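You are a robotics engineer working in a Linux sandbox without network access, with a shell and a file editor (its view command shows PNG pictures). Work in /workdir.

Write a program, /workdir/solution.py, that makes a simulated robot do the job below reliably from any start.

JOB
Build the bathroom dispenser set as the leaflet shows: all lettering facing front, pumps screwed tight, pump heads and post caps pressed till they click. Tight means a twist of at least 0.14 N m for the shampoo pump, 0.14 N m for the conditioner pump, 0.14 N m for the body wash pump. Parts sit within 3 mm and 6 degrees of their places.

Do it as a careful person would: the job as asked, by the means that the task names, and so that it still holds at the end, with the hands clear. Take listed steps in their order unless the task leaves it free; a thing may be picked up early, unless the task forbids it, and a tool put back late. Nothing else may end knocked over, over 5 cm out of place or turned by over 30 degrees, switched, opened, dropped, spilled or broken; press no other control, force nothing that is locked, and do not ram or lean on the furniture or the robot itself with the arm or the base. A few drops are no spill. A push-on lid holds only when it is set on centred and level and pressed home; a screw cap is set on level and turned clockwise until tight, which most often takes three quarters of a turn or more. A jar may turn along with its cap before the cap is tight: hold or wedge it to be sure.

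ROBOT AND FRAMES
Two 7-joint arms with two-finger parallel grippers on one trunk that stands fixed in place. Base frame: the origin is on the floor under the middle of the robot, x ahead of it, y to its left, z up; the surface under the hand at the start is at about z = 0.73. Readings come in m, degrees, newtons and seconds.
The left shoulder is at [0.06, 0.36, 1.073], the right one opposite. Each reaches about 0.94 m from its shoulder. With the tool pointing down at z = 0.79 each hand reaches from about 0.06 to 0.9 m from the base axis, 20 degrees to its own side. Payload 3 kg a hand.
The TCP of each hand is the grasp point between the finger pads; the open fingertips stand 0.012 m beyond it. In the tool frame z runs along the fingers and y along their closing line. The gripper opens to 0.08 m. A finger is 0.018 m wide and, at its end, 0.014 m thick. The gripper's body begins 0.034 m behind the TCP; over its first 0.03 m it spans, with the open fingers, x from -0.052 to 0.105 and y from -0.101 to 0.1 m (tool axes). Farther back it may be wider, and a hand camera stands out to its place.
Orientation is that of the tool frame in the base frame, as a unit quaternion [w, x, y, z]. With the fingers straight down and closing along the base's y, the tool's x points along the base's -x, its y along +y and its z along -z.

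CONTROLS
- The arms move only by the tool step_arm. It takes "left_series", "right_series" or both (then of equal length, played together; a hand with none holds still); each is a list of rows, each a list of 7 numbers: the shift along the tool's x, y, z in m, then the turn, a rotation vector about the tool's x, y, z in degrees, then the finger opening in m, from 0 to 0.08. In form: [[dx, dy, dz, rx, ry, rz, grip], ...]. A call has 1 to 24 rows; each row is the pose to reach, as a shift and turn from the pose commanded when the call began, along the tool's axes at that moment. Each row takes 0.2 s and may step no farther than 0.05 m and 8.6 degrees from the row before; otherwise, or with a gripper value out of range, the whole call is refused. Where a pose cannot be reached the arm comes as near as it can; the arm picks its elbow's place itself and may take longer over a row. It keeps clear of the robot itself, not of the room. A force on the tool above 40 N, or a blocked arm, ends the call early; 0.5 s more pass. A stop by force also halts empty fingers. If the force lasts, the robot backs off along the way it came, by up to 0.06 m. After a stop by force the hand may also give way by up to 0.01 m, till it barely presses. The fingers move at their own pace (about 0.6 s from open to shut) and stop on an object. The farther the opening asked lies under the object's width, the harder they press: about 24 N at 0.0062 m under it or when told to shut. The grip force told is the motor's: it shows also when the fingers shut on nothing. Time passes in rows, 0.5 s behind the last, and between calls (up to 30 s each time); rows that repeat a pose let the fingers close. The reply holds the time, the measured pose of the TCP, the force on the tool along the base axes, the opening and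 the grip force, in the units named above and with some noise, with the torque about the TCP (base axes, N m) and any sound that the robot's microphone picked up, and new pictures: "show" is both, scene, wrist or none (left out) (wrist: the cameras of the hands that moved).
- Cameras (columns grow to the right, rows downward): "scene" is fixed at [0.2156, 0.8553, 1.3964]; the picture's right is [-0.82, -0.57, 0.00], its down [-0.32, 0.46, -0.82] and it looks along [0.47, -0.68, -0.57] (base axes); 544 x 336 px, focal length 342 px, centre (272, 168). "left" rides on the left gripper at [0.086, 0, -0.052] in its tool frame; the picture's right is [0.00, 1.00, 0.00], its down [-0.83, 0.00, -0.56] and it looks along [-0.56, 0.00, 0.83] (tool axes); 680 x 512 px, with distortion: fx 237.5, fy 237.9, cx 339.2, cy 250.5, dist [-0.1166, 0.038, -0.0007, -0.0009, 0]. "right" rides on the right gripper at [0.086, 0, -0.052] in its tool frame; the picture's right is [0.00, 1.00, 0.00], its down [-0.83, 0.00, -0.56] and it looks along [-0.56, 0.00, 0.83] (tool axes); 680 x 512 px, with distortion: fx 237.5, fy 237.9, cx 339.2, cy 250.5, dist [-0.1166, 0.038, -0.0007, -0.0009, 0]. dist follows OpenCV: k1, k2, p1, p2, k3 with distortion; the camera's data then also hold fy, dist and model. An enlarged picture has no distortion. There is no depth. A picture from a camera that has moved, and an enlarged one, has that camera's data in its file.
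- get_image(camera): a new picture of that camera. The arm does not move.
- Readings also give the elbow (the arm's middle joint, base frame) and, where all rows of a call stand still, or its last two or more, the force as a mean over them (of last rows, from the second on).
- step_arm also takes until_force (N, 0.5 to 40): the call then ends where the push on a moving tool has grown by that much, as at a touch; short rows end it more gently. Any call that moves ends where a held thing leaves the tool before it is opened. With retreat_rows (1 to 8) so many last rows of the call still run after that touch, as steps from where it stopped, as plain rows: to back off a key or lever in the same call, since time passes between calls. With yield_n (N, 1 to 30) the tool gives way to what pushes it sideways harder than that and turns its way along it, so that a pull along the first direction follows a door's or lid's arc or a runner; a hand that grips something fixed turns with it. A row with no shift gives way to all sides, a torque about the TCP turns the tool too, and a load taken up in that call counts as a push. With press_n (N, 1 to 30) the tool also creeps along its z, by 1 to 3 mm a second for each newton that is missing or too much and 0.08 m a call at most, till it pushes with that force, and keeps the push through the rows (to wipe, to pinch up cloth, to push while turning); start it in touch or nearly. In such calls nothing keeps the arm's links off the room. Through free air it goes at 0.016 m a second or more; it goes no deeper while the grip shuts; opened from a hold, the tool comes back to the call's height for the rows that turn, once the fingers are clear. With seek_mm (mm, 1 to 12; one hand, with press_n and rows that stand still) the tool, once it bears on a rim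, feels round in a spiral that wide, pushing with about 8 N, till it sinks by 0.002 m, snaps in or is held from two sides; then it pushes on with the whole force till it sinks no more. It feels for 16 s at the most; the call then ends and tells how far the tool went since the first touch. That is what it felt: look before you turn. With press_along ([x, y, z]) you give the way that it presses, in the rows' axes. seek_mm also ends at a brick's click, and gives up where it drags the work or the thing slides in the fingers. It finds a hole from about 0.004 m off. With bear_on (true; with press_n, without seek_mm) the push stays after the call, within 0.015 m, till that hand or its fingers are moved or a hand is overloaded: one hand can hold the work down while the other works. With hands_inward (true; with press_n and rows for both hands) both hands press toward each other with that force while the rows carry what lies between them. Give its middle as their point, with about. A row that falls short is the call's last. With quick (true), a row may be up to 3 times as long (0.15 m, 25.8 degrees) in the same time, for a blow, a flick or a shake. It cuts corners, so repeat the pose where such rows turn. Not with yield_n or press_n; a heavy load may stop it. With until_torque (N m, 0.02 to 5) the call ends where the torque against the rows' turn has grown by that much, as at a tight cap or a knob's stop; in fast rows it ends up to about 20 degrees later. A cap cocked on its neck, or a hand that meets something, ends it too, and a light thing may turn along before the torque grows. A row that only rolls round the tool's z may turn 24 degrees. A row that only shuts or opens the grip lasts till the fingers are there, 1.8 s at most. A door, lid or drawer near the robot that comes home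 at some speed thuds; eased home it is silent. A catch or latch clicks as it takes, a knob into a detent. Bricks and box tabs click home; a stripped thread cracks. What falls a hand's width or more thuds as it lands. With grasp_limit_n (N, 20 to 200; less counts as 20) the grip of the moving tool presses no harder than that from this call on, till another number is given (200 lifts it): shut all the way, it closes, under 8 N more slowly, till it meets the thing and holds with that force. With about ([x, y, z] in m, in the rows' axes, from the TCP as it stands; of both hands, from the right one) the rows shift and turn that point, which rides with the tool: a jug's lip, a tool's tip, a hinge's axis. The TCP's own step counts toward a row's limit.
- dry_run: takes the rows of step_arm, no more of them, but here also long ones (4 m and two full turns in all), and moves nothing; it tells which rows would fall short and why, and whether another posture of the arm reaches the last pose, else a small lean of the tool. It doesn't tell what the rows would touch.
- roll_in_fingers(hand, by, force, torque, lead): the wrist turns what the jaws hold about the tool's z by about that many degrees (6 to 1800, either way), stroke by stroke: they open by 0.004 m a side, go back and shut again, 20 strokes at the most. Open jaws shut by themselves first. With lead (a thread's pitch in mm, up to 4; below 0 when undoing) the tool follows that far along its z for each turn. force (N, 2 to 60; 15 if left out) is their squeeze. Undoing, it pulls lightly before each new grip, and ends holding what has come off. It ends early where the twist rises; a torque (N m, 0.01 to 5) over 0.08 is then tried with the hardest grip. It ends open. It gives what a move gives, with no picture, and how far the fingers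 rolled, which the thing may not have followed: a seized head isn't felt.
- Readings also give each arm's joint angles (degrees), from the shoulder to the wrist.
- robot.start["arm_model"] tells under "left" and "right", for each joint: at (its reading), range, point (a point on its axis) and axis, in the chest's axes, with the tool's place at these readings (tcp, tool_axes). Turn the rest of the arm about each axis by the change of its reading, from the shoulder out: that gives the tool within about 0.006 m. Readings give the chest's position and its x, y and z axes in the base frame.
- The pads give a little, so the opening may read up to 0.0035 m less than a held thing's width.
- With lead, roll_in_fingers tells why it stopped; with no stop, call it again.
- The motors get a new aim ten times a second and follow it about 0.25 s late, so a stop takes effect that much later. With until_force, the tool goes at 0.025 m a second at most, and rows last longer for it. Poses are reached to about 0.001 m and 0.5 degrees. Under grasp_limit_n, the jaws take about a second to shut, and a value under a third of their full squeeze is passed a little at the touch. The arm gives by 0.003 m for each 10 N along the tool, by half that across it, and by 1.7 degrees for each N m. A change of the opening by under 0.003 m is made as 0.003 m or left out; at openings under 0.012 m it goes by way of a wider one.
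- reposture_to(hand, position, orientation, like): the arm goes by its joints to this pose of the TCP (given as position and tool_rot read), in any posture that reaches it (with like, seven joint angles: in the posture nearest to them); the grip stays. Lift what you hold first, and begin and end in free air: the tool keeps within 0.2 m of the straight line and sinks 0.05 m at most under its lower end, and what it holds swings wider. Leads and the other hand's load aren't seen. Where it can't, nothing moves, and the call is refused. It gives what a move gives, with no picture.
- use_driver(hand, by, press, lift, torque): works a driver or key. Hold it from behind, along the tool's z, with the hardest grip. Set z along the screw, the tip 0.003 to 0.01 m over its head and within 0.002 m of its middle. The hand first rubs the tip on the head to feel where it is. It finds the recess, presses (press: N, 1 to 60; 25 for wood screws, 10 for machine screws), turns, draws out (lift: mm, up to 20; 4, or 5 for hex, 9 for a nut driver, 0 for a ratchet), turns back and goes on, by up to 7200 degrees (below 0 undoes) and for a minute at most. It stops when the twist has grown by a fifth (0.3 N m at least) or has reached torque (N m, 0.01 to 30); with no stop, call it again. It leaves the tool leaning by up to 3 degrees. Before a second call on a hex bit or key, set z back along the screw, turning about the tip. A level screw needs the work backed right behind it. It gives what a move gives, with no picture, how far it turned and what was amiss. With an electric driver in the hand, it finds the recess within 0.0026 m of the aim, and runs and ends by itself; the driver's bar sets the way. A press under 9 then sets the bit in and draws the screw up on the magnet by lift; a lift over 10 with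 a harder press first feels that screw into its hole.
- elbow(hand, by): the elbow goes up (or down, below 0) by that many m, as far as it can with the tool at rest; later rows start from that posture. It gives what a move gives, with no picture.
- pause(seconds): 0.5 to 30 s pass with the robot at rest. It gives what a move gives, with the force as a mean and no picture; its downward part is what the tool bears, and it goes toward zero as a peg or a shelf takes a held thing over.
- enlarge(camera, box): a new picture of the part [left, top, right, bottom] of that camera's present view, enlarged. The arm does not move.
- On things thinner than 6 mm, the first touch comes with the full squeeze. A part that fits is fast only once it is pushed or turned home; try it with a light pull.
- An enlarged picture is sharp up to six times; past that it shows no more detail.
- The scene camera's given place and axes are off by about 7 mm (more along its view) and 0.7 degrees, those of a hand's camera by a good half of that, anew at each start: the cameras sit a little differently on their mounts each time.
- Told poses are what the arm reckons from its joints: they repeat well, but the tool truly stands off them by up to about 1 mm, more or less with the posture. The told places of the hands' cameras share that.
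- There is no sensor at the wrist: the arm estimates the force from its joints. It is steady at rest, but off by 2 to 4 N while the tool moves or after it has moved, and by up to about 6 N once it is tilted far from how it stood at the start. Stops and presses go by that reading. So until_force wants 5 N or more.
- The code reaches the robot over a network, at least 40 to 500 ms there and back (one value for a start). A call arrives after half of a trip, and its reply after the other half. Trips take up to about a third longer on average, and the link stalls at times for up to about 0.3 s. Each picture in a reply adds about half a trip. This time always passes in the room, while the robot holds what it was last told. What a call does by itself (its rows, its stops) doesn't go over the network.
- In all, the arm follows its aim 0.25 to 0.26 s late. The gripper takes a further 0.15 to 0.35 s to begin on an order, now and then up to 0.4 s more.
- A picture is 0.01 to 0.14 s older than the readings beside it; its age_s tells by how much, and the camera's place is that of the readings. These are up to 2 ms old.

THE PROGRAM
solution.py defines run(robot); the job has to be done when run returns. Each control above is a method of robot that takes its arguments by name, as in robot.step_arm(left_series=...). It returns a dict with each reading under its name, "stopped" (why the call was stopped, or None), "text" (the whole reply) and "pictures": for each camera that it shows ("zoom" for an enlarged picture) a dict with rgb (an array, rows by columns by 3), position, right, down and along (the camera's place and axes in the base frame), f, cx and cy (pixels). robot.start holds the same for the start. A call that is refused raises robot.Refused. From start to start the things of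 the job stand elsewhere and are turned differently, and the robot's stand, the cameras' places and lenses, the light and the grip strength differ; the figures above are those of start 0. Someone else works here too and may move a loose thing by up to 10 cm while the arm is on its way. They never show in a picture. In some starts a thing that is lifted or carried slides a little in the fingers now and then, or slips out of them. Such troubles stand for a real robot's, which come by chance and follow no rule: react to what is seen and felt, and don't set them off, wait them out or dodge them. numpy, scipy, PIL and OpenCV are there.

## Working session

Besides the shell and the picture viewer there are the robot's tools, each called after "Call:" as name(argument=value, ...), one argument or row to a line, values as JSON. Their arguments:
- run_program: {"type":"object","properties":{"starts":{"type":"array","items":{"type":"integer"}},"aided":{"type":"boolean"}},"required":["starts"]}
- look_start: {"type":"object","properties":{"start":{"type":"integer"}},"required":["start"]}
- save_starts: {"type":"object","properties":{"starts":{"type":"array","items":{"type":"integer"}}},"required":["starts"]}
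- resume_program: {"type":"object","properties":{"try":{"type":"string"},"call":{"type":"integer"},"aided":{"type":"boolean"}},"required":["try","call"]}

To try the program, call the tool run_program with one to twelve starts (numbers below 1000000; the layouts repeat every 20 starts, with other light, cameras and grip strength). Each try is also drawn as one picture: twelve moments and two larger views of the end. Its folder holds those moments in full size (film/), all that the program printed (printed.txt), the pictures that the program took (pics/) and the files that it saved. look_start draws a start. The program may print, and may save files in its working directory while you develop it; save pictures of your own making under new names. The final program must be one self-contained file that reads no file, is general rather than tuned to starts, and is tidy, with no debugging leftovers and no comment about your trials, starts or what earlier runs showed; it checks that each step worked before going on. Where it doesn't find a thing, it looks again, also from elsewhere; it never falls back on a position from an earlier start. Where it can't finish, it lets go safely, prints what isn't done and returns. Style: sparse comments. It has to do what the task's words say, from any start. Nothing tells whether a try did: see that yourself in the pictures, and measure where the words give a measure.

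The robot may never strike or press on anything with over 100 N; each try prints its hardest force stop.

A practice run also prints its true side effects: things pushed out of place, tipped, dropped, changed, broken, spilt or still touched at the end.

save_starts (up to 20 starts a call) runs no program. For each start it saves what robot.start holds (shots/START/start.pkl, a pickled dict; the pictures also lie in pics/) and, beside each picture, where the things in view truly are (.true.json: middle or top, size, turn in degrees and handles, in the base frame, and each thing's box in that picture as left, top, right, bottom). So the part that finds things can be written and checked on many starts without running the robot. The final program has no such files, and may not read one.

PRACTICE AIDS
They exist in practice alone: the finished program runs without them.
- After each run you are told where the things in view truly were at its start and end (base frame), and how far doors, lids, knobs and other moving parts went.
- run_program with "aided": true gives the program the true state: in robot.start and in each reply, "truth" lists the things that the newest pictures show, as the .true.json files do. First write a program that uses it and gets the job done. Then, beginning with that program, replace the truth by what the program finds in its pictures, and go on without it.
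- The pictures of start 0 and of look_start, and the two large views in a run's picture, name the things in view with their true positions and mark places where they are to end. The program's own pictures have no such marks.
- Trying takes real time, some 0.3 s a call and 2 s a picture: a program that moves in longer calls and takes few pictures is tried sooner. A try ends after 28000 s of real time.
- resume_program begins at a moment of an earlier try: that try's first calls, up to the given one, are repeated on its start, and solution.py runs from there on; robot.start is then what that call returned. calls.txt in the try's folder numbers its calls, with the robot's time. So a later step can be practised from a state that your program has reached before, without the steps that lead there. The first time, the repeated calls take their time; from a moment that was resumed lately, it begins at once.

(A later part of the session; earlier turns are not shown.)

```bash
cd /workdir/dev; wc -l p*.py; cat b.sh prod.sh; cat p0_head.py p1_fit.py
```

```text
    94 p0_head.py
   316 p1_fit.py
    77 p2_parts.py
   278 p3_arm.py
   432 p4_scene.py
   385 p5_bench.py
   235 p6_plan.py
   458 p7_job.py
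    11 p8_main.py
  2286 total
#!/bin/bash
# dev build; optional: run-prefix call [main file]
cd /workdir/dev
if [ -n "$1" ]; then echo "RESUME='$(ls -d /workdir/runs/$1*|head -1)/state_$2.pkl'" > _r.py; else echo "RESUME=None" > _r.py; fi
./build.sh hook.py _r.py ${3:-x10.py}
#!/bin/bash
cd /workdir/dev
cat p[0-9]*_*.py | grep -v '^\s*note(' > ../solution.py
python3 -c "import ast;ast.parse(open('/workdir/solution.py').read())" && wc -l ../solution.py
grep -n 'show(\|true_of\|pickle' ../solution.py
"""Builds the bathroom dispenser set in the order of its leaflet."""
import collections
import contextlib
import dataclasses
import functools
import itertools

import cv2
import numpy as np
from scipy import ndimage
from scipy.spatial.transform import Rotation

MM = 0.001
EX, EY, EZ = np.eye(3)
ZERO = np.zeros(3)
CUBE = np.array(list(itertools.product((-1, 1), repeat=3)))


class Trouble(Exception):
    """A step did not work; it may be tried again."""


# ---------------------------------------------------------------- frames

def rot(vec):
    return Rotation.from_rotvec(vec).as_matrix()


def rotvec(R):
    return Rotation.from_matrix(R).as_rotvec()


def frame(p=ZERO, R=None):
    T = np.eye(4)
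    T[:3, 3] = p
    if R is not None:
        T[:3, :3] = R
    return T


def mm(x=0.0, y=0.0, z=0.0, yaw=0.0, pitch=0.0):
    """Frame from millimetres and degrees."""
    return frame(np.array([x, y, z]) * MM, rot(EZ * np.radians(yaw)) @ rot(EY * np.radians(pitch)))


def inv(T):
    return frame(-T[:3, :3].T @ T[:3, 3], T[:3, :3].T)


def squared(T):
    """T with its axes set square again."""
    return frame(T[:3, 3], rot(rotvec(T[:3, :3])))


def apply(T, P):
    return np.asarray(P) @ T[:3, :3].T + T[:3, 3]


def nudged(T, d):
    """T shifted by d[:3] and turned by d[3:] in its own axes."""
    return T @ frame(d[:3], rot(d[3:6]))


def raised(T, dz):
    return frame(EZ * dz) @ T


def spun(T, angle):
    """T turned about the vertical through its origin."""
    return frame(T[:3, 3], rot(EZ * np.radians(angle)) @ T[:3, :3])


def yaw_of(T):
    return np.degrees(np.arctan2(T[1, 0], T[0, 0]))


def tilt_of(T):
    return np.degrees(np.arccos(np.clip(T[2, 2], -1, 1)))


def wrap(a, period=360.0):
    return (a + period / 2) % period - period / 2


def unit(v):
    return v / (np.linalg.norm(v, axis=-1, keepdims=True) + 1e-12)


def apart(A, B):
    """Distance (m) and angle (degrees) between two frames."""
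    return np.linalg.norm(A[:3, 3] - B[:3, 3]), np.degrees(np.linalg.norm(rotvec(A[:3, :3].T @ B[:3, :3])))


DOWN = frame(R=np.diag([-1.0, 1.0, -1.0]))


# ---------------------------------------------------------------- shapes and their fit to pictures

class Shape:
    """Edges and solids of a part; built in millimetres, kept in metres."""

    def __init__(self, step=3.0):
        self.step = step
        self.rows, self.boxes, self.tubes = [], [], []

    def table(self):
        return np.array(self.rows)

    def balls(self):
        """Rows of x, y, z and radius along the edges."""
        return self.table[::2][:, [0, 1, 2, 12]]

    def hulls(self):
        """The corners of each solid."""
        turn = np.linspace(0, 2 * np.pi, 12, endpoint=False)
        rims = [[(x + r * np.cos(a), y + r * np.sin(a), z) for a in turn for z in (z0, z1)]
                for x, y, z0, z1, r in self.tubes]
        return [c + h * CUBE for c, h in self.boxes] + [np.array(rim) for rim in rims]

    def core(self):
        """Points spread evenly through its solids."""
        P = self.bounds[0] + self.bounds[1] * np.random.default_rng(0).uniform(-1, 1, (2000, 3))
        return P[self.distance(P) < -MM][:60]

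    def bounds(self):
        P = np.concatenate(self.hulls)
        return (P.max(0) + P.min(0)) / 2, (P.max(0) - P.min(0)) / 2

    def corners(self, margin=0.0):
        return self.bounds[0] + (self.bounds[1] + margin) * CUBE

    def _add(self, P, T, n1, n2, r, weight):
        for row in zip(P, *(np.broadcast_to(v, P.shape) for v in (T, n1, n2))):
            self.rows.append(np.concatenate([row[0] * MM, *row[1:], [r * MM, weight]]))
        return self

    def line(self, a, b, n1=EZ, n2=EZ, r=0.0, weight=1.0):
        a, b = np.array(a, float), np.array(b, float)
        n = max(2, int(round(np.linalg.norm(b - a) / self.step)))
        s = (np.arange(n)[:, None] + 0.8) / (n + 0.6)
        return self._add(a + s * (b - a), unit(b - a), n1, n2, r, weight)

    def ring(self, x, y, z, radius, up=1, out=0, r=0.0, weight=1.0):
        a = np.linspace(0, 2 * np.pi, max(24, int(6.3 * radius / self.step)), endpoint=False)
        e = np.stack([np.cos(a), np.sin(a), 0 * a], 1)
        P = np.array([x, y, z - up * r]) + e * (radius - r)
        return self._add(P, np.cross(EZ, e), EZ * up, e if out else EZ * up, r, weight)

    def window(self, x, y, z, w, d):
        c = [(x - w / 2, y - d / 2, z), (x + w / 2, y - d / 2, z), (x + w / 2, y + d / 2, z), (x - w / 2, y + d / 2, z)]
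        for i in range(4):
            self.line(c[i - 1], c[i])
        return self

    def box(self, x, y, z0, z1, w, d, r=0.0, foot=0.0, weight=1.0):
        c, h = np.array([x, y, (z0 + z1) / 2]), np.array([w, d, z1 - z0]) / 2
        self.boxes.append((c * MM, (h - 0.3 * r - 0.1) * MM))
        for k, si, sj in itertools.product(range(3), (-1, 1), (-1, 1)):
            n1, n2 = np.eye(3)[k - 1] * si, np.eye(3)[k - 2] * sj
            share = weight * (foot if min(n1[2], n2[2]) < 0 else 1.0)
            if share:
                mid, half = c + (n1 + n2) * (h - r), np.eye(3)[k] * (h - r)
                self.line(mid - half, mid + half, n1, n2, r, share)
        return self

    def tube(self, x, y, z0, z1, radius, r=0.0, top=1.0, foot=0.0, weight=1.0):
        self.tubes.append(np.array([x, y, z0 + 0.3 * r + 0.1, z1 - 0.3 * r - 0.1, radius - 0.3 * r - 0.15]) * MM)
        self.line((x, y, z0 + r), (x, y, z1 - r), ZERO, ZERO, radius, weight)
        for z, up, share in ((z1, 1, top), (z0, -1, foot)):
            if share:
                self.ring(x, y, z, radius, up, 1, r, share * weight)
        return self

    def include(self, other, p):
        """Takes in another shape, shifted by p (m)."""
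        self.rows += [np.concatenate([row[:3] + p, row[3:]]) for row in other.rows[::max(1, round(self.step / other.step))]]
        self.boxes += [(c + p, h) for c, h in other.boxes]
        self.tubes += [tube + (p[0], p[1], p[2], p[2], 0) for tube in other.tubes]
        return self

    def hides(self, P, eye):
        """Which points lie behind a solid as seen from eye (own frame)."""
        D = eye - P
        D = np.where(np.abs(D) < 1e-9, 1e-9, D)
        hit = np.zeros(len(P), bool)
        for c, h in self.boxes:
            a, b = (c - h - P) / D, (c + h - P) / D
            hit |= np.maximum(np.minimum(a, b).max(1), 0) < np.minimum(np.maximum(a, b).min(1), 1)
        for x, y, z0, z1, radius in self.tubes:
            Q = P[:, :2] - (x, y)
            dd, qd = (D[:, :2] ** 2).sum(1), (Q * D[:, :2]).sum(1)
            root = np.sqrt(np.maximum(qd ** 2 - dd * ((Q ** 2).sum(1) - radius ** 2), 0))
            a, b = (z0 - P[:, 2]) / D[:, 2], (z1 - P[:, 2]) / D[:, 2]
            near = np.maximum(np.maximum((-qd - root) / dd, np.minimum(a, b)), 0)
            hit |= near < np.minimum(np.minimum((-qd + root) / dd, np.maximum(a, b)), 1)
        return hit

    def distance(self, P):
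        """Signed distance of the points (own frame) to the nearest solid."""
        spans = [np.abs(P - c) - h for c, h in self.boxes]
        for x, y, z0, z1, radius in self.tubes:
            spans.append(np.stack([np.hypot(P[:, 0] - x, P[:, 1] - y) - radius,
                                   np.abs(P[:, 2] - (z0 + z1) / 2) - (z1 - z0) / 2], 1))
        return np.min([np.linalg.norm(np.maximum(s, 0), axis=1) + np.minimum(s.max(1), 0) for s in spans], 0)

    def gap(self, balls, T, most):
        """Least distance to the balls (rows of x, y, z, radius), which T puts into the own frame."""
        P = apply(T, balls[:, :3])
        near = (np.abs(P - self.bounds[0]) - self.bounds[1]).max(1) - balls[:, 3] < most
        return min(most, (self.distance(P[near]) - balls[near, 3]).min()) if near.any() else most

    def outline(self, eye):
        """Points, tangents and weights of the edges that show from eye (own frame)."""
        E = self.table
        P, T, n1, n2, r, w = E[:, :3], E[:, 3:6], E[:, 6:9], E[:, 9:12], E[:, 12:13], E[:, 13]
        ray = unit(eye - P)
        side = unit(np.cross(T, ray))
        steep = np.abs((T * ray).sum(1)) < 0.97
        sharp = (r[:, 0] == 0) & (np.maximum((n1 * ray).sum(1), (n2 * ray).sum(1)) > 0.05)
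        keep = [(P, sharp)]
        for s in (side, -side):
            keep.append((P + r * s, (r[:, 0] > 0) & (np.minimum((s * n1).sum(1), (s * n2).sum(1)) > -1e-6)))
        index = np.concatenate([np.nonzero(k & steep)[0] for _, k in keep])
        Q = np.concatenate([q[k & steep] for q, k in keep])
        seen = ~self.hides(Q, eye)
        return Q[seen], T[index][seen], w[index][seen]


class Lens:
    """A hand camera's told mount, and what the true one differs by."""
    SPREAD = np.array([3e-3] * 3 + [6e-3] * 3)

    def __init__(self, mount):
        self.mount, self.error, self.table = mount, np.zeros(6), np.zeros(3)


def camera_axes(pic):
    u, _, vt = np.linalg.svd(np.array([pic['right'], pic['down'], pic['along']], float).T)
    return u @ vt


class View:
    """An undistorted picture, taken by a hand whose TCP stood at tcp."""

    def __init__(self, pic, lens, tcp, opening):
        self.rgb, self.lens, self.opening = pic['rgb'], lens, opening
        self.f, self.centre = float(pic['f']), np.array([pic['cx'], pic['cy']], float)
        self.tool = frame(tcp, camera_axes(pic) @ lens.mount[:3, :3].T)
        self.told = self.tool @ lens.mount
        self.size = np.array(self.rgb.shape[1::-1])
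        self.tone = self.blurred(0.8)

    def blurred(self, sigma):
        return cv2.GaussianBlur(self.rgb.astype(np.float32), (0, 0), sigma)

    def pose(self, error=None):
        return nudged(self.told, self.lens.error if error is None else error)

    def eye(self):
        return self.pose()[:3, 3]

    def project(self, P, error=None):
        Q = apply(inv(self.pose(error)), P)
        return self.centre + self.f * Q[..., :2] / np.maximum(Q[..., 2:], 1e-3)

    def scale(self, P):
        """Pixels to the metre at P."""
        return self.f / max(apply(inv(self.pose()), P)[2], 0.02)

    def shows(self, P, margin=3, hand=True):
        uv = self.project(P)
        ok = ((uv > margin) & (uv < self.size - 1 - margin)).all(-1)
        if hand and self.opening is not None:
            back = inv(self.tool)
            ok &= ~hand_screen(round(self.opening, 3)).hides(apply(back, P), apply(back, self.eye()))
        return ok

    def edges(self, shape, T, others=()):
        """The shape's visible edge points: own frame, pixels, pixel normals, weights."""
        eye = self.eye()
        Q, D, w = shape.outline(apply(inv(T), eye))
        P = apply(T, Q)
        ok = self.shows(P)
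        for other, O in others:
            ok &= ~other.hides(apply(inv(O), P), apply(inv(O), eye))
        uv = self.project(P[ok])
        along = unit(self.project(apply(T, Q[ok] + 1e-4 * D[ok])) - uv)
        return Q[ok], uv, along[:, ::-1] * (1, -1), w[ok]


def sample(img, uv):
    flat = np.asarray(uv, np.float32).reshape(-1, 2)
    padded = np.resize(flat, (len(flat) // 1024 + 1, 1024, 2))
    out = cv2.remap(img, padded, None, cv2.INTER_LINEAR, borderMode=cv2.BORDER_REPLICATE)
    return out.reshape((-1,) + img.shape[2:])[:len(flat)].reshape(np.shape(uv)[:-1] + img.shape[2:])


def find_edges(view, uv, normal, reach):
    """Offsets (px) of the likeliest edges along the normals, and the trust in each."""
    n = int(np.ceil(reach)) + 1
    across = uv[:, None] + np.arange(-n - 1, n + 2)[None, :, None] * normal[:, None]
    along = (normal[:, ::-1] * (1, -1))[:, None]
    strip = sum(sample(view.tone, across + k * along) for k in (-1.5, 0, 1.5)) / 3
    g = np.sqrt((((strip[:, 2:] - strip[:, :-2]) / 2) ** 2).mean(-1))
    d = np.arange(-n + 1, n)
    mid = g[:, 1:-1]
    strength = ((mid >= g[:, :-2]) & (mid > g[:, 2:])) * mid / (strip[:, 2:-2].mean(-1) + 14)
    merit = strength / (strength + 0.06) * np.exp(-0.5 * (d / (0.7 * reach)) ** 2)
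    k, i = merit.argmax(1), np.arange(len(uv))
    a, b, c = g[i, k], g[i, k + 1], g[i, k + 2]
    offset = d[k] + np.clip(0.5 * (c - a) / np.maximum(2 * b - a - c, 1e-6), -0.5, 0.5)
    return offset, strength[i, k] ** 2 / (strength[i, k] ** 2 + 0.03 ** 2)


class Sight:
    """A shape at a pose in some views. spread tells how far each of its six degrees of
    freedom may give (m, rad), in the axes of pivot; others are the (shape, pose) pairs that may hide it."""

    def __init__(self, shape, pose, views, spread, others=(), pivot=np.eye(4)):
        self.shape, self.pose, self.views, self.others, self.pivot = shape, pose, views, others, pivot
        self.spread, self.share = np.array(spread, float), 0.0


def refine(sights, reach=(3, 2, 1.2, 0.8, 0.6), lens=None):
    """Moves the sights (and the lens, if given) onto the edges within reach (mm) of them.
    Leaves in each sight the share of its outline that was found."""
    spread = np.concatenate([s.spread for s in sights] + [Lens.SPREAD if lens else np.zeros(6)])
    active = np.nonzero(spread)[0]
    x = np.concatenate([np.zeros(6 * len(sights)), lens.error if lens else np.zeros(6)])
    starts = [(squared(s.pose) @ squared(s.pivot), inv(squared(s.pivot))) for s in sights]

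    def moved(x):
        return [nudged(T, x[6 * k:6 * k + 6]) @ back for k, (T, back) in enumerate(starts)]

    for span in reach:
        found, totals = [], np.full(len(sights), 8.0)
        for k, sight in enumerate(sights):
            for view in sight.views:
                Q, uv, normal, w = view.edges(sight.shape, sight.pose, sight.others)
                if len(Q):
                    px = max(1.5, span * MM * view.scale(apply(sight.pose, Q.mean(0))))
                    offset, trust = find_edges(view, uv, normal, px)
                    found.append((k, view, Q, uv + offset[:, None] * normal, normal, w * trust, px))
                    totals[k] += w.sum()
        if not found:
            return

        def misses(x):
            poses = moved(x)
            return np.concatenate([((v.project(apply(poses[k], Q), x[-6:] if lens else None) - goal) * n).sum(1)
                                   for k, v, Q, goal, n, _, _ in found])

        owner = np.concatenate([np.full(len(f[2]), f[0]) for f in found])
        trust = np.concatenate([f[5] for f in found])
        width = np.concatenate([np.full(len(f[2]), 0.4 * f[6]) for f in found])
        weight = trust / (3 * width) ** 2
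        e = misses(x)
        J = np.stack([(misses(x + 1e-6 * np.eye(len(x))[i]) - e) / 1e-6 for i in active], 1)
        step = np.zeros(len(active))
        for _ in range(6):
            W = weight / (1 + ((e + J @ step) / width) ** 2) ** 2
            H = J.T @ (J * W[:, None]) + np.diag(spread[active] ** -2)
            step = -np.linalg.solve(H, J.T @ (W * e) + x[active] / spread[active] ** 2)
        x[active] += step
        near = trust * (np.abs(e + J @ step) < 2 * width)
        for k, (sight, T) in enumerate(zip(sights, moved(x))):
            sight.pose, sight.share = T, near[owner == k].sum() / totals[k]
        if lens:
            lens.error = x[-6:].copy()


def fit(shape, pose, views, spread=(1, 1, 0, 0, 0, 1), reach=(3, 2, 1.2, 0.8, 0.6), others=(), pivot=None):
    """The fitted pose and the share of the outline found; spread is in the axes of pivot, else of the base."""
    sight = Sight(shape, pose, views, spread, others, frame(R=pose[:3, :3].T) if pivot is None else inv(pose) @ pivot)
    refine([sight], reach)
    return sight.pose, sight.share


def search(shape, poses, views, span, step, others=(), keep=1, belief=None):
    """Best poses among those given, each shifted level by up to span (mm). Returns (score, pose) pairs.
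    belief(T, shifts), if given, weighs the scores."""
    ticks = np.arange(-int(span / step), int(span / step) + 1) * step * MM
    shifts = np.array([(x, y, 0) for x in ticks for y in ticks])
    slopes = []
    for view in views:
        blur = max(0.8, 0.45 * step * MM * view.scale(poses[0][:3, 3]))
        tone = np.log(view.blurred(blur) + 14)
        gx, gy = (cv2.Sobel(tone, -1, *k, ksize=1) * (blur + 0.6) / 2.8 for k in ((1, 0), (0, 1)))
        tensor = np.stack([(gx * gx).mean(2), 2 * (gx * gy).mean(2), (gy * gy).mean(2)], -1)
        slopes.append(tensor / (tensor[..., :1] + tensor[..., 2:] + 0.03 ** 2))
    ranked = []
    for T in poses:
        score, total = np.zeros(len(shifts)), 1e-9
        for view, slope in zip(views, slopes):
            Q, _, n, w = view.edges(shape, T, others)
            some = slice(None, None, len(Q) // 200 + 1)
            Q, n, w = Q[some], n[some], w[some]
            if len(Q):
                uv = view.project(apply(T, Q)[None] + shifts[:, None])
                cos2 = np.stack([n[:, 0] ** 2 - n[:, 1] ** 2, 2 * n[:, 0] * n[:, 1], n[:, 1] ** 2 - n[:, 0] ** 2], 1)
                score += np.einsum('spk,pk->s', sample(slope, uv), cos2 * w[:, None])
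                total += w.sum()
        score *= belief(T, shifts) if belief else 1.0
        ranked.append((score.max() / total, frame(shifts[score.argmax()]) @ T))
    return sorted(ranked, key=lambda pair: -pair[0])[:keep]
```

```bash
cd /workdir/dev; cat p2_parts.py p3_arm.py
```

```text
# ---------------------------------------------------------------- the parts (mm, origin under the middle, front toward -y)

PITCH, POCKET_Y, FLOOR, SLOT_Y, POST_X, POST_TOP, PIN_TOP = 62.0, 16.0, 10.0, -41.0, 106.0, 108.7, 128.0
SEAT, CAP_SEAT, PUMP_SEAT, HEAD_SEAT, LEAD = 12.0, 116.3, 121.0, 147.5, 3.0


def stand_shape():
    s = Shape(4).box(0, 0, 0, FLOOR, 240, 100, foot=0.3)
    s.box(0, 16.3, FLOOR, 34.6, 182.4, 57.6).box(0, SLOT_Y, FLOOR, 19.3, 180.2, 10.9)
    for x in (-PITCH, 0, PITCH):
        s.window(x, POCKET_Y, 34.6, 50.4, 50.4).window(x, SLOT_Y, 19.3, 51.9, 5.6)
    for x in (-POST_X, POST_X):
        s.tube(x, POCKET_Y, FLOOR, POST_TOP, 5.9).tube(x, POCKET_Y, POST_TOP, PIN_TOP - 0.6, 3.95, 1.3)
    return s


def bottle_shape(w=48, h=96.0, rv=5.5, rt=5.5, rb=5.5, neck=11.55, top=121.9, bore=8.35):
    s = Shape(2.5).box(0, 0, 0, h - 0.5, w - 1, w - 1, 6, weight=0).tube(0, 0, h + 4, top, neck).ring(0, 0, top, bore)
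    for out, along in ((EX, EY), (EY, -EX), (-EX, -EY), (-EY, EX)):
        corner = (out + along) * (w / 2 - rv)
        s.line(corner + 5 * EZ, corner + (h - 6) * EZ, out, along, rv)
        for z, up, r, weight in ((h - rt, EZ, rt, 1.5), (rb, -EZ, rb, 0.6)):
            middle = out * (w / 2 - r) + z * EZ
            s.line(middle - 19 * along, middle + 19 * along, out, up, r, weight)
    return s


def bar_shape(l=240, w=40, t=8, big=13.0, small=4.8):
    s = Shape(3).box(0, 0, 0, t, l, w, foot=0.5)
    for x, radius in ((-POST_X, small), (-PITCH, big), (0, big), (PITCH, big), (POST_X, small)):
        s.ring(x, 0, t, radius)
    return s


def cap_shape(r=9, h=15, top=19, r2=5):
    s = Shape(1).tube(0, 0, 0, h, r, foot=0.6)
    s.tubes.append(np.array([0, 0, h, top - 0.1, r2]) * MM)
    return s.ring(0, 0, top, r2)


def head_shape(r=12, z0=8.8, z1=20.4, f=2.8, skirt=8.8, l=35.8, w=8.1, s0=12.8, s1=18.1):
    s = Shape(1.2).tube(0, 0, z0, z1, r, f, foot=1).tube(0, 0, 0, z0, skirt, top=0, foot=0.5)
    return s.box(0, -(l + 8) / 2, s0, s1, w, l - 8, 1.0, foot=1)


def pump_shape(r=15.53, h=16, r0=15.86, stem=4.55, top=36.8, r1=3.5, c=1.5, tube=2.7):
    s = Shape(1.5).tube(0, 0, 0, h, r, 0.6).ring(0, 0, 0, r0, -1, 1, weight=0.6)
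    s.tube(0, 0, h, top - c, stem, top=0).ring(0, 0, top, r1)
    return s.tube(0, 0, -84, 0, tube, top=0, weight=0.2)


def plate_shape(l=50, t=4, h=28):
    s = Shape(1.2).box(0, 0, 0, h, l, t, foot=0.3)
    for stripe in (24.4, 25.55):
        s.line((-21, -t / 2, stripe), (21, -t / 2, stripe), -EY, -EY, weight=0.5)
    return s


def pump_rack_shape(l=190, w=44, z0=92, z1=100, bw=64, bh=10, wall=10):
    s = Shape(4).box(0, 0, z0, z1, l, w, foot=0.5).box(0, 0, 0, bh, l, bw, foot=0.3)
    return s.box(-(l - wall) / 2, 0, bh, z0, wall, w).box((l - wall) / 2, 0, bh, z0, wall, w)


def plate_rack_shape(l=230, w=34, h=11, slot=5.2):
    s = Shape(4).box(0, 0, 0, h, l, w, foot=0.3)
    return s.line((-l / 2, slot / 2, h), (l / 2, slot / 2, h)).line((-l / 2, -slot / 2, h), (l / 2, -slot / 2, h))


def bar_rest_shape(x=74, t=10, w=50, h=12, spine=12, sh=5):
    return Shape(2).box(-x, 0, 0, h, t, w).box(x, 0, 0, h, t, w).box(0, 0, 0, sh, 2 * x, spine)


STAND, BOTTLE, BAR, CAP, HEAD = stand_shape(), bottle_shape(), bar_shape(), cap_shape(), head_shape()
PUMP, PLATE, PUMP_RACK, PLATE_RACK, BAR_REST = pump_shape(), plate_shape(), pump_rack_shape(), plate_rack_shape(), bar_rest_shape()
LEAFLET, LEAFLET_LEAN = Shape(100).box(0, 30, 0, 314, 421, 60), frame(R=rot(-EX * np.radians(29)))


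# ---------------------------------------------------------------- the arms

HOVER, UPPER_ARM, FOREARM = 55 * MM, 0.3266, 0.3928
ELBOW_OUT = (-90, 50, 100, 158, -100, 50, 90)


def finger_edges(opening):
    """Edges of the two fingers as the hand camera sees them, in the tool frame."""
    shape = Shape(0.7)
    for a, b in (((7.40, 2.5, 10.67), (7.40, 7.0, 10.67)), ((-9.00, 1.5, -5.40), (-9.00, 6.0, -5.40)),
                 ((9.12, 9.36, -4.8), (8.89, 9.45, 7.7)), ((7.0, 7.92, -6.25), (-7.0, 7.93, -6.24)),
                 ((8.93, 14.38, -3.8), (8.73, 14.42, 7.2)), ((9.09, 16.34, -7.34), (9.89, 21.63, -16.41)),
                 ((-9.16, 8.99, -7.58), (-9.83, 14.08, -16.54))):
        for side in (-1, 1):
            shape.line(*[(x, side * (opening * 500 + y), z) for x, y, z in (a, b)], EX, EX)
    return shape


@functools.lru_cache(maxsize=None)
def hand_screen(opening):
    """The parts of the hand that hide things from its own camera."""
    shape, half = Shape(100).box(0, 0, -100, -33, 46, 206), opening * 500
    for side in (-1, 1):
        shape.box(0, side * (half + 7.5), -7, 12.5, 20, 16).box(0, side * (half + 15), -20, -6, 22, 18)
        shape.box(0, side * (half + 21), -35, -19, 23, 16)
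    return shape


def skin(x0, x1, y0, y1, z0, z1, step, radius=0.0):
    """Balls on the faces of a box (mm in, m out)."""
    axes = [np.linspace(a, b, int(np.ceil(abs(b - a) / step)) + 1) for a, b in ((x0, x1), (y0, y1), (z0, z1))]
    grid = np.stack(np.meshgrid(*axes, radius, indexing='ij'), -1)[:, :, :, 0]
    shell = np.ones(grid.shape[:3], bool)
    shell[1:-1, 1:-1, 1:-1] = False
    return grid[shell] * MM


@functools.lru_cache(maxsize=None)
def hand_skin(opening):
    """Balls on the hand's surface, in the tool frame."""
    half = opening * 500
    parts = [skin(-21, 21, -101, 101, -100, -35.5, 8, 3), skin(-28, 28, -100, 100, -140, -100, 14, 5),
             skin(-51, -28, -16, 16, -85, -47, 8, 3), skin(71, 104, -15, 15, -67, -35, 7, 3),
             skin(22, 70, -6, 6, -100, -55, 12, 3)]
    turn = np.linspace(0, 2 * np.pi, 24, endpoint=False)
    for z, radius in ((-100, 42), (-115, 42), (-130, 42), (-150, 44), (-180, 50), (-220, 55), (-270, 55)):
        parts.append(np.array([(radius * np.cos(a), radius * np.sin(a), z, 8) for a in turn]) * MM)
    for side in (-1, 1):
        for y0, y1, z0, z1 in ((0, 14.5, -6, 11.5), (8, 22, -18, -12), (14, 28, -34, -26)):
            parts.append(skin(-9, 9, side * (half + y0), side * (half + y1), z0, z1, 5))
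    return np.concatenate(parts)


def loaded_hand(opening, shape, held):
    return np.concatenate([hand_skin(round(opening, 3)), np.c_[apply(held, shape.balls[:, :3]), shape.balls[:, 3]]])


def closing_yaw(T):
    return np.degrees(np.arctan2(-T[0, 1], T[1, 1]))


class Arm:
    """One arm. aim is the pose last commanded, pose the one last measured."""

    def __init__(self, robot, side):
        self.robot, self.side, self.sign = robot, side, 1 if side == 'left' else -1
        start, self.sounds = robot.start, ''
        self.note(start)
        self.aim, self.samples = self.pose, 3
        self.opening, self.fingers, self.calibrated = round(self.width, 3), None, False
        self.load = self.held = self.span = self.source = None
        self.elbow_out = False
        self.home = mm(430, self.sign * 540, 1090) @ DOWN
        self.shoulder = np.array(start['chest position']) + start['arm_model'][side]['point'][0]
        pic = start['pictures'][side]
        self.lens = Lens(inv(self.pose) @ frame(pic['position'], camera_axes(pic)))
        self.matrix = np.array([[pic['f'], 0, pic['cx']], [0, pic.get('fy', pic['f']), pic['cy']], [0, 0, 1]])
        self.dist = np.array(pic.get('dist', np.zeros(5)), float)
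        self.size = np.array(pic['rgb'].shape[1::-1])

    def note(self, reply):
        def read(name):
            return np.array(reply[f'{self.side}_{name}'], float)

        self.pose = frame(read('position'), Rotation.from_quat(np.roll(read('tool_rot'), -1)).as_matrix())
        self.force, self.torque, self.joints = read('wrist_force'), read('torque'), read('joint angles')
        self.width, self.squeeze = float(read('gripper_width')), float(read('gripper_force'))
        self.sounds += reply.get('heard', '')
        return reply

    def resync(self):
        self.aim, self.samples = self.pose, 0

    # ---- reach

    def bearing(self, T):
        d = T[:3, 3] - 0.2 * T[:3, 2] - self.shoulder
        return np.degrees(np.arctan2(d[1], d[0]))

    def roll(self, T):
        """How far the last joint stands from the middle of its range at this pose."""
        return wrap(closing_yaw(T) - self.bearing(T) + 45 * self.sign)

    def wrist(self, T):
        """Where the wrist is from the shoulder: along the tool and across it."""
        d = T[:3, 3] - 0.207 * T[:3, 2] - self.shoulder
        along = d @ T[:3, 2]
        return along, np.linalg.norm(d - along * T[:3, 2]) - 0.088

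    def stretch(self, T):
        return np.hypot(*self.wrist(T))

    def cramped(self, T):
        """Whether the sixth joint would be at its end unless the elbow swings out."""
        along, across = self.wrist(T)
        stretch = np.hypot(along, across)
        at_wrist = np.arccos(np.clip((FOREARM ** 2 + stretch ** 2 - UPPER_ARM ** 2) / (2 * FOREARM * stretch), -1, 1))
        return np.degrees(np.arctan2(across, along) - at_wrist) < -13

    def slack(self, T):
        """Room left before a limit of the arm, or before the other one; below zero the pose is out of reach."""
        stretch, side, roll = self.stretch(T), self.sign * (T[1, 3] - 0.1 * T[1, 2]), abs(self.roll(T))
        slack, lean = min((0.706 - stretch) / 0.04, (stretch - 0.2) / 0.05, (side + 0.27) / 0.08), 180 - tilt_of(T)
        if lean > 44 or lean > 37 and self.cramped(T):
            outward, across, _ = T[:3, 2] @ rot(EZ * np.radians(self.bearing(T)))
            slack, roll = min(slack, (60 - lean) / 6, (0.1 - outward) / 0.2), roll + 80 * abs(across)
        return min(slack, (156 - roll) / 20)

    def within_reach(self, T, least=0.25):
        """T, shifted toward the shoulder or away from it as far as needed."""
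        inward = unit((self.shoulder - T[:3, 3]) * (1, 1, 0))
        for _ in range(30):
            stretch = self.stretch(T)
            if least < stretch < 0.7:
                break
            T = frame((0.01 if stretch > 0.5 else -0.01) * inward) @ T
        return T

    def hover(self, T):
        """Where the hand stands before it goes to T, and after it leaves."""
        return self.within_reach(T @ frame(-HOVER * EZ))

    def balls(self):
        return loaded_hand(self.width, self.load.shape, self.held) if self.load else hand_skin(round(self.width, 3))

    # ---- motion

    def line(self, start, goal, step=0.045, eased=True):
        """Poses from start to goal, turning the way that the last joint allows."""
        yaws = [self.roll(T) + self.bearing(T) - 45 * self.sign for T in (start, goal)]
        leans = [rot(-EZ * np.radians(yaw)) @ T[:3, :3] for yaw, T in zip(yaws, (start, goal))]
        swing = rotvec(leans[0].T @ leans[1])
        shift = goal[:3, 3] - start[:3, 3]
        size = max(np.linalg.norm(shift) / step, (abs(yaws[1] - yaws[0]) + np.degrees(np.linalg.norm(swing))) / 8.2)
        eased = eased and size > 0.6
        count = max(1, int(np.ceil(size * (1.5 if eased else 1))))
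        s = np.arange(1, count + 1) / count
        return [frame(start[:3, 3] + k * shift,
                      rot(EZ * np.radians(yaws[0] + k * (yaws[1] - yaws[0]))) @ leans[0] @ rot(k * swing))
                for k in (s * s * (3 - 2 * s) if eased else s)]

    def rows(self, poses):
        back = inv(self.aim)
        return [[round(float(v), 5) for v in (*D[:3, 3], *np.degrees(rotvec(D[:3, :3])), self.opening)]
                for D in (back @ T for T in poses)]

    def check_load(self):
        if self.load and (self.width < max(self.span - 6 * MM, 0.6 * self.span) or self.squeeze < 4):
            part, self.load = self.load, None
            part.lose(apply(self.pose @ self.held, part.shape.bounds[0]))
            raise Trouble(f'the {part.name} slipped out of the fingers')

    def play(self, poses, **options):
        """Runs through the poses. Returns why it stopped, or None."""
        for first in range(0, len(poses), 21):
            chunk = poses[first:first + 21]
            reply = self.note(self.robot.step_arm(**{self.side + '_series': self.rows(chunk)}, **options))
            stopped, self.aim = reply['stopped'], chunk[-1]
            off, turn = apart(self.pose, self.aim)
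            short = any('out of reach' in key for key in reply) or off > 0.025 or turn > 10
            if stopped or short:
                self.resync()
            self.check_load()
            if stopped:
                return stopped
            if short and (off > 0.005 or turn > 2):
                raise Trouble(f'the {self.side} arm fell short by {off / MM:.0f} mm and {turn:.0f} degrees')
        return None

    def path(self, goals, step, eased=True):
        poses = [self.aim]
        for goal in goals:
            if max(np.array(apart(poses[-1], goal)) / (1e-4, 0.02)) > 1:
                poses += self.line(poses[-1], goal, step, eased)
        return poses[1:] + [poses[-1]] * 3

    def go(self, *goals, step=0.045):
        """Moves through free air by straight lines and comes to rest."""
        stopped = self.play(self.path(goals, step))
        if stopped:
            raise Trouble(f'the {self.side} arm was stopped: {stopped}')
        if abs(self.force[2]) < 8:
            self.samples = min(self.samples + 1, 6)
            D = inv(self.aim) @ self.pose
            self.aim = nudged(self.aim, np.concatenate([D[:3, 3], rotvec(D[:3, :3])]) / self.samples)

    def feel(self, *goals, step=0.005, force=8):
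        """Moves slowly. Returns whether a touch has stopped it."""
        stopped = self.play(self.path(goals, step, eased=False), until_force=force)
        note('felt', None, None, f'{apart(self.pose, goals[-1])[0] / MM:.1f} left', np.round(self.force, 1))
        return bool(stopped)

    def grip(self, opening):
        self.opening = float(np.clip(opening, 0, 0.08))
        self.play([self.aim] * 4)
        self.span = self.width

    def reposture(self, T, like=None):
        """Goes through free air to T, in the posture nearest to these joint angles or in the usual one, if it can."""
        x, y, z, w = Rotation.from_matrix(T[:3, :3]).as_quat()
        usual = -self.sign * self.bearing(T), 5, 0, 125, 0, 55, self.sign * self.roll(T) - 45
        with contextlib.suppress(self.robot.Refused):
            self.note(self.robot.reposture_to(hand=self.side, position=T[:3, 3].tolist(),
                                              orientation=[float(v) for v in (w, x, y, z)],
                                              like=[float(v) for v in like or usual]))
            self.aim, self.samples, self.elbow_out = T if apart(self.pose, T)[0] < 0.005 else self.pose, 2, bool(like)
        self.check_load()

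    def swung(self, most):
        """Whether the elbow has swung aside by more than this angle, or the wrist has turned over."""
        return self.elbow_out or abs(self.joints[2]) > most or abs(self.joints[[0, 4]]).max() > 95

    def unwind(self):
        if self.swung(25):
            self.reposture(self.aim)

    def parked(self):
        return apart(self.aim, self.home)[0] < 0.01

    # ---- seeing

    def look(self, points=None, box=None):
        """An enlarged picture of the box, or of the part of the view that holds the points."""
        if box is None:
            Q = apply(inv(nudged(self.pose @ self.lens.mount, self.lens.error)), points)
            Q = np.c_[np.clip(Q[:, :2] / np.maximum(Q[:, 2:], 0.01), -1.7, 1.7), np.ones(len(Q))]
            uv = cv2.projectPoints(Q, ZERO, ZERO, self.matrix, self.dist)[0].reshape(-1, 2)
            low, high = np.clip(uv.min(0), 0, self.size), np.clip(uv.max(0), 0, self.size)
            half = self.size / 2 * np.clip(((high - low + 8) / self.size).max(), 1 / 6, 1)
            middle = np.clip((low + high) / 2, half, self.size - half)
            box = [*(middle - half), *(middle + half)]
        reply = self.robot.enlarge(camera=self.side, box=[int(round(v)) for v in box])
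        return View(reply['pictures']['zoom'], self.lens, self.pose[:3, 3], self.width)

    def sight_fingers(self):
        """Ties the camera's place to the fingers that it sees."""
        view = self.look(box=[170, 290, 510, 440])
        shape, view.opening = finger_edges(view.opening), None
        T = search(shape, [view.tool @ mm(z=z) for z in np.arange(-15, 15.1, 1.5)], [view], 14, 0.8)[0][1]
        T, _ = fit(shape, T, [view], (1, 1, 1, 0, 0, 0), (1, 0.7, 0.5, 0.4))
        self.lens.error[:3] -= view.told[:3, :3].T @ (T[:3, 3] - view.tool[:3, 3])
        self.fingers = Sight(shape, view.tool, [view], (3e-4, 3e-4, 0, 0, 0, 0))

    def facing(self, point, distance, yaw, pitch=0.0, off=15.0):
        """Tool pose that has the point at this distance from the camera, off degrees above its axis."""
        T = mm(yaw=yaw, pitch=pitch) @ DOWN
        camera = T @ self.lens.mount
        ray = camera[:3, :3] @ (0, -np.sin(np.radians(off)), np.cos(np.radians(off)))
        return frame(point - distance * ray - camera[:3, 3]) @ T

    def eye(self, T):
        return (T @ self.lens.mount)[:3, 3]

    def would_see(self, T, point):
        x, y, z = apply(inv(T @ self.lens.mount), point)
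        return abs(x) < 0.9 * z and -0.8 * z < y < 0.2 * z
```

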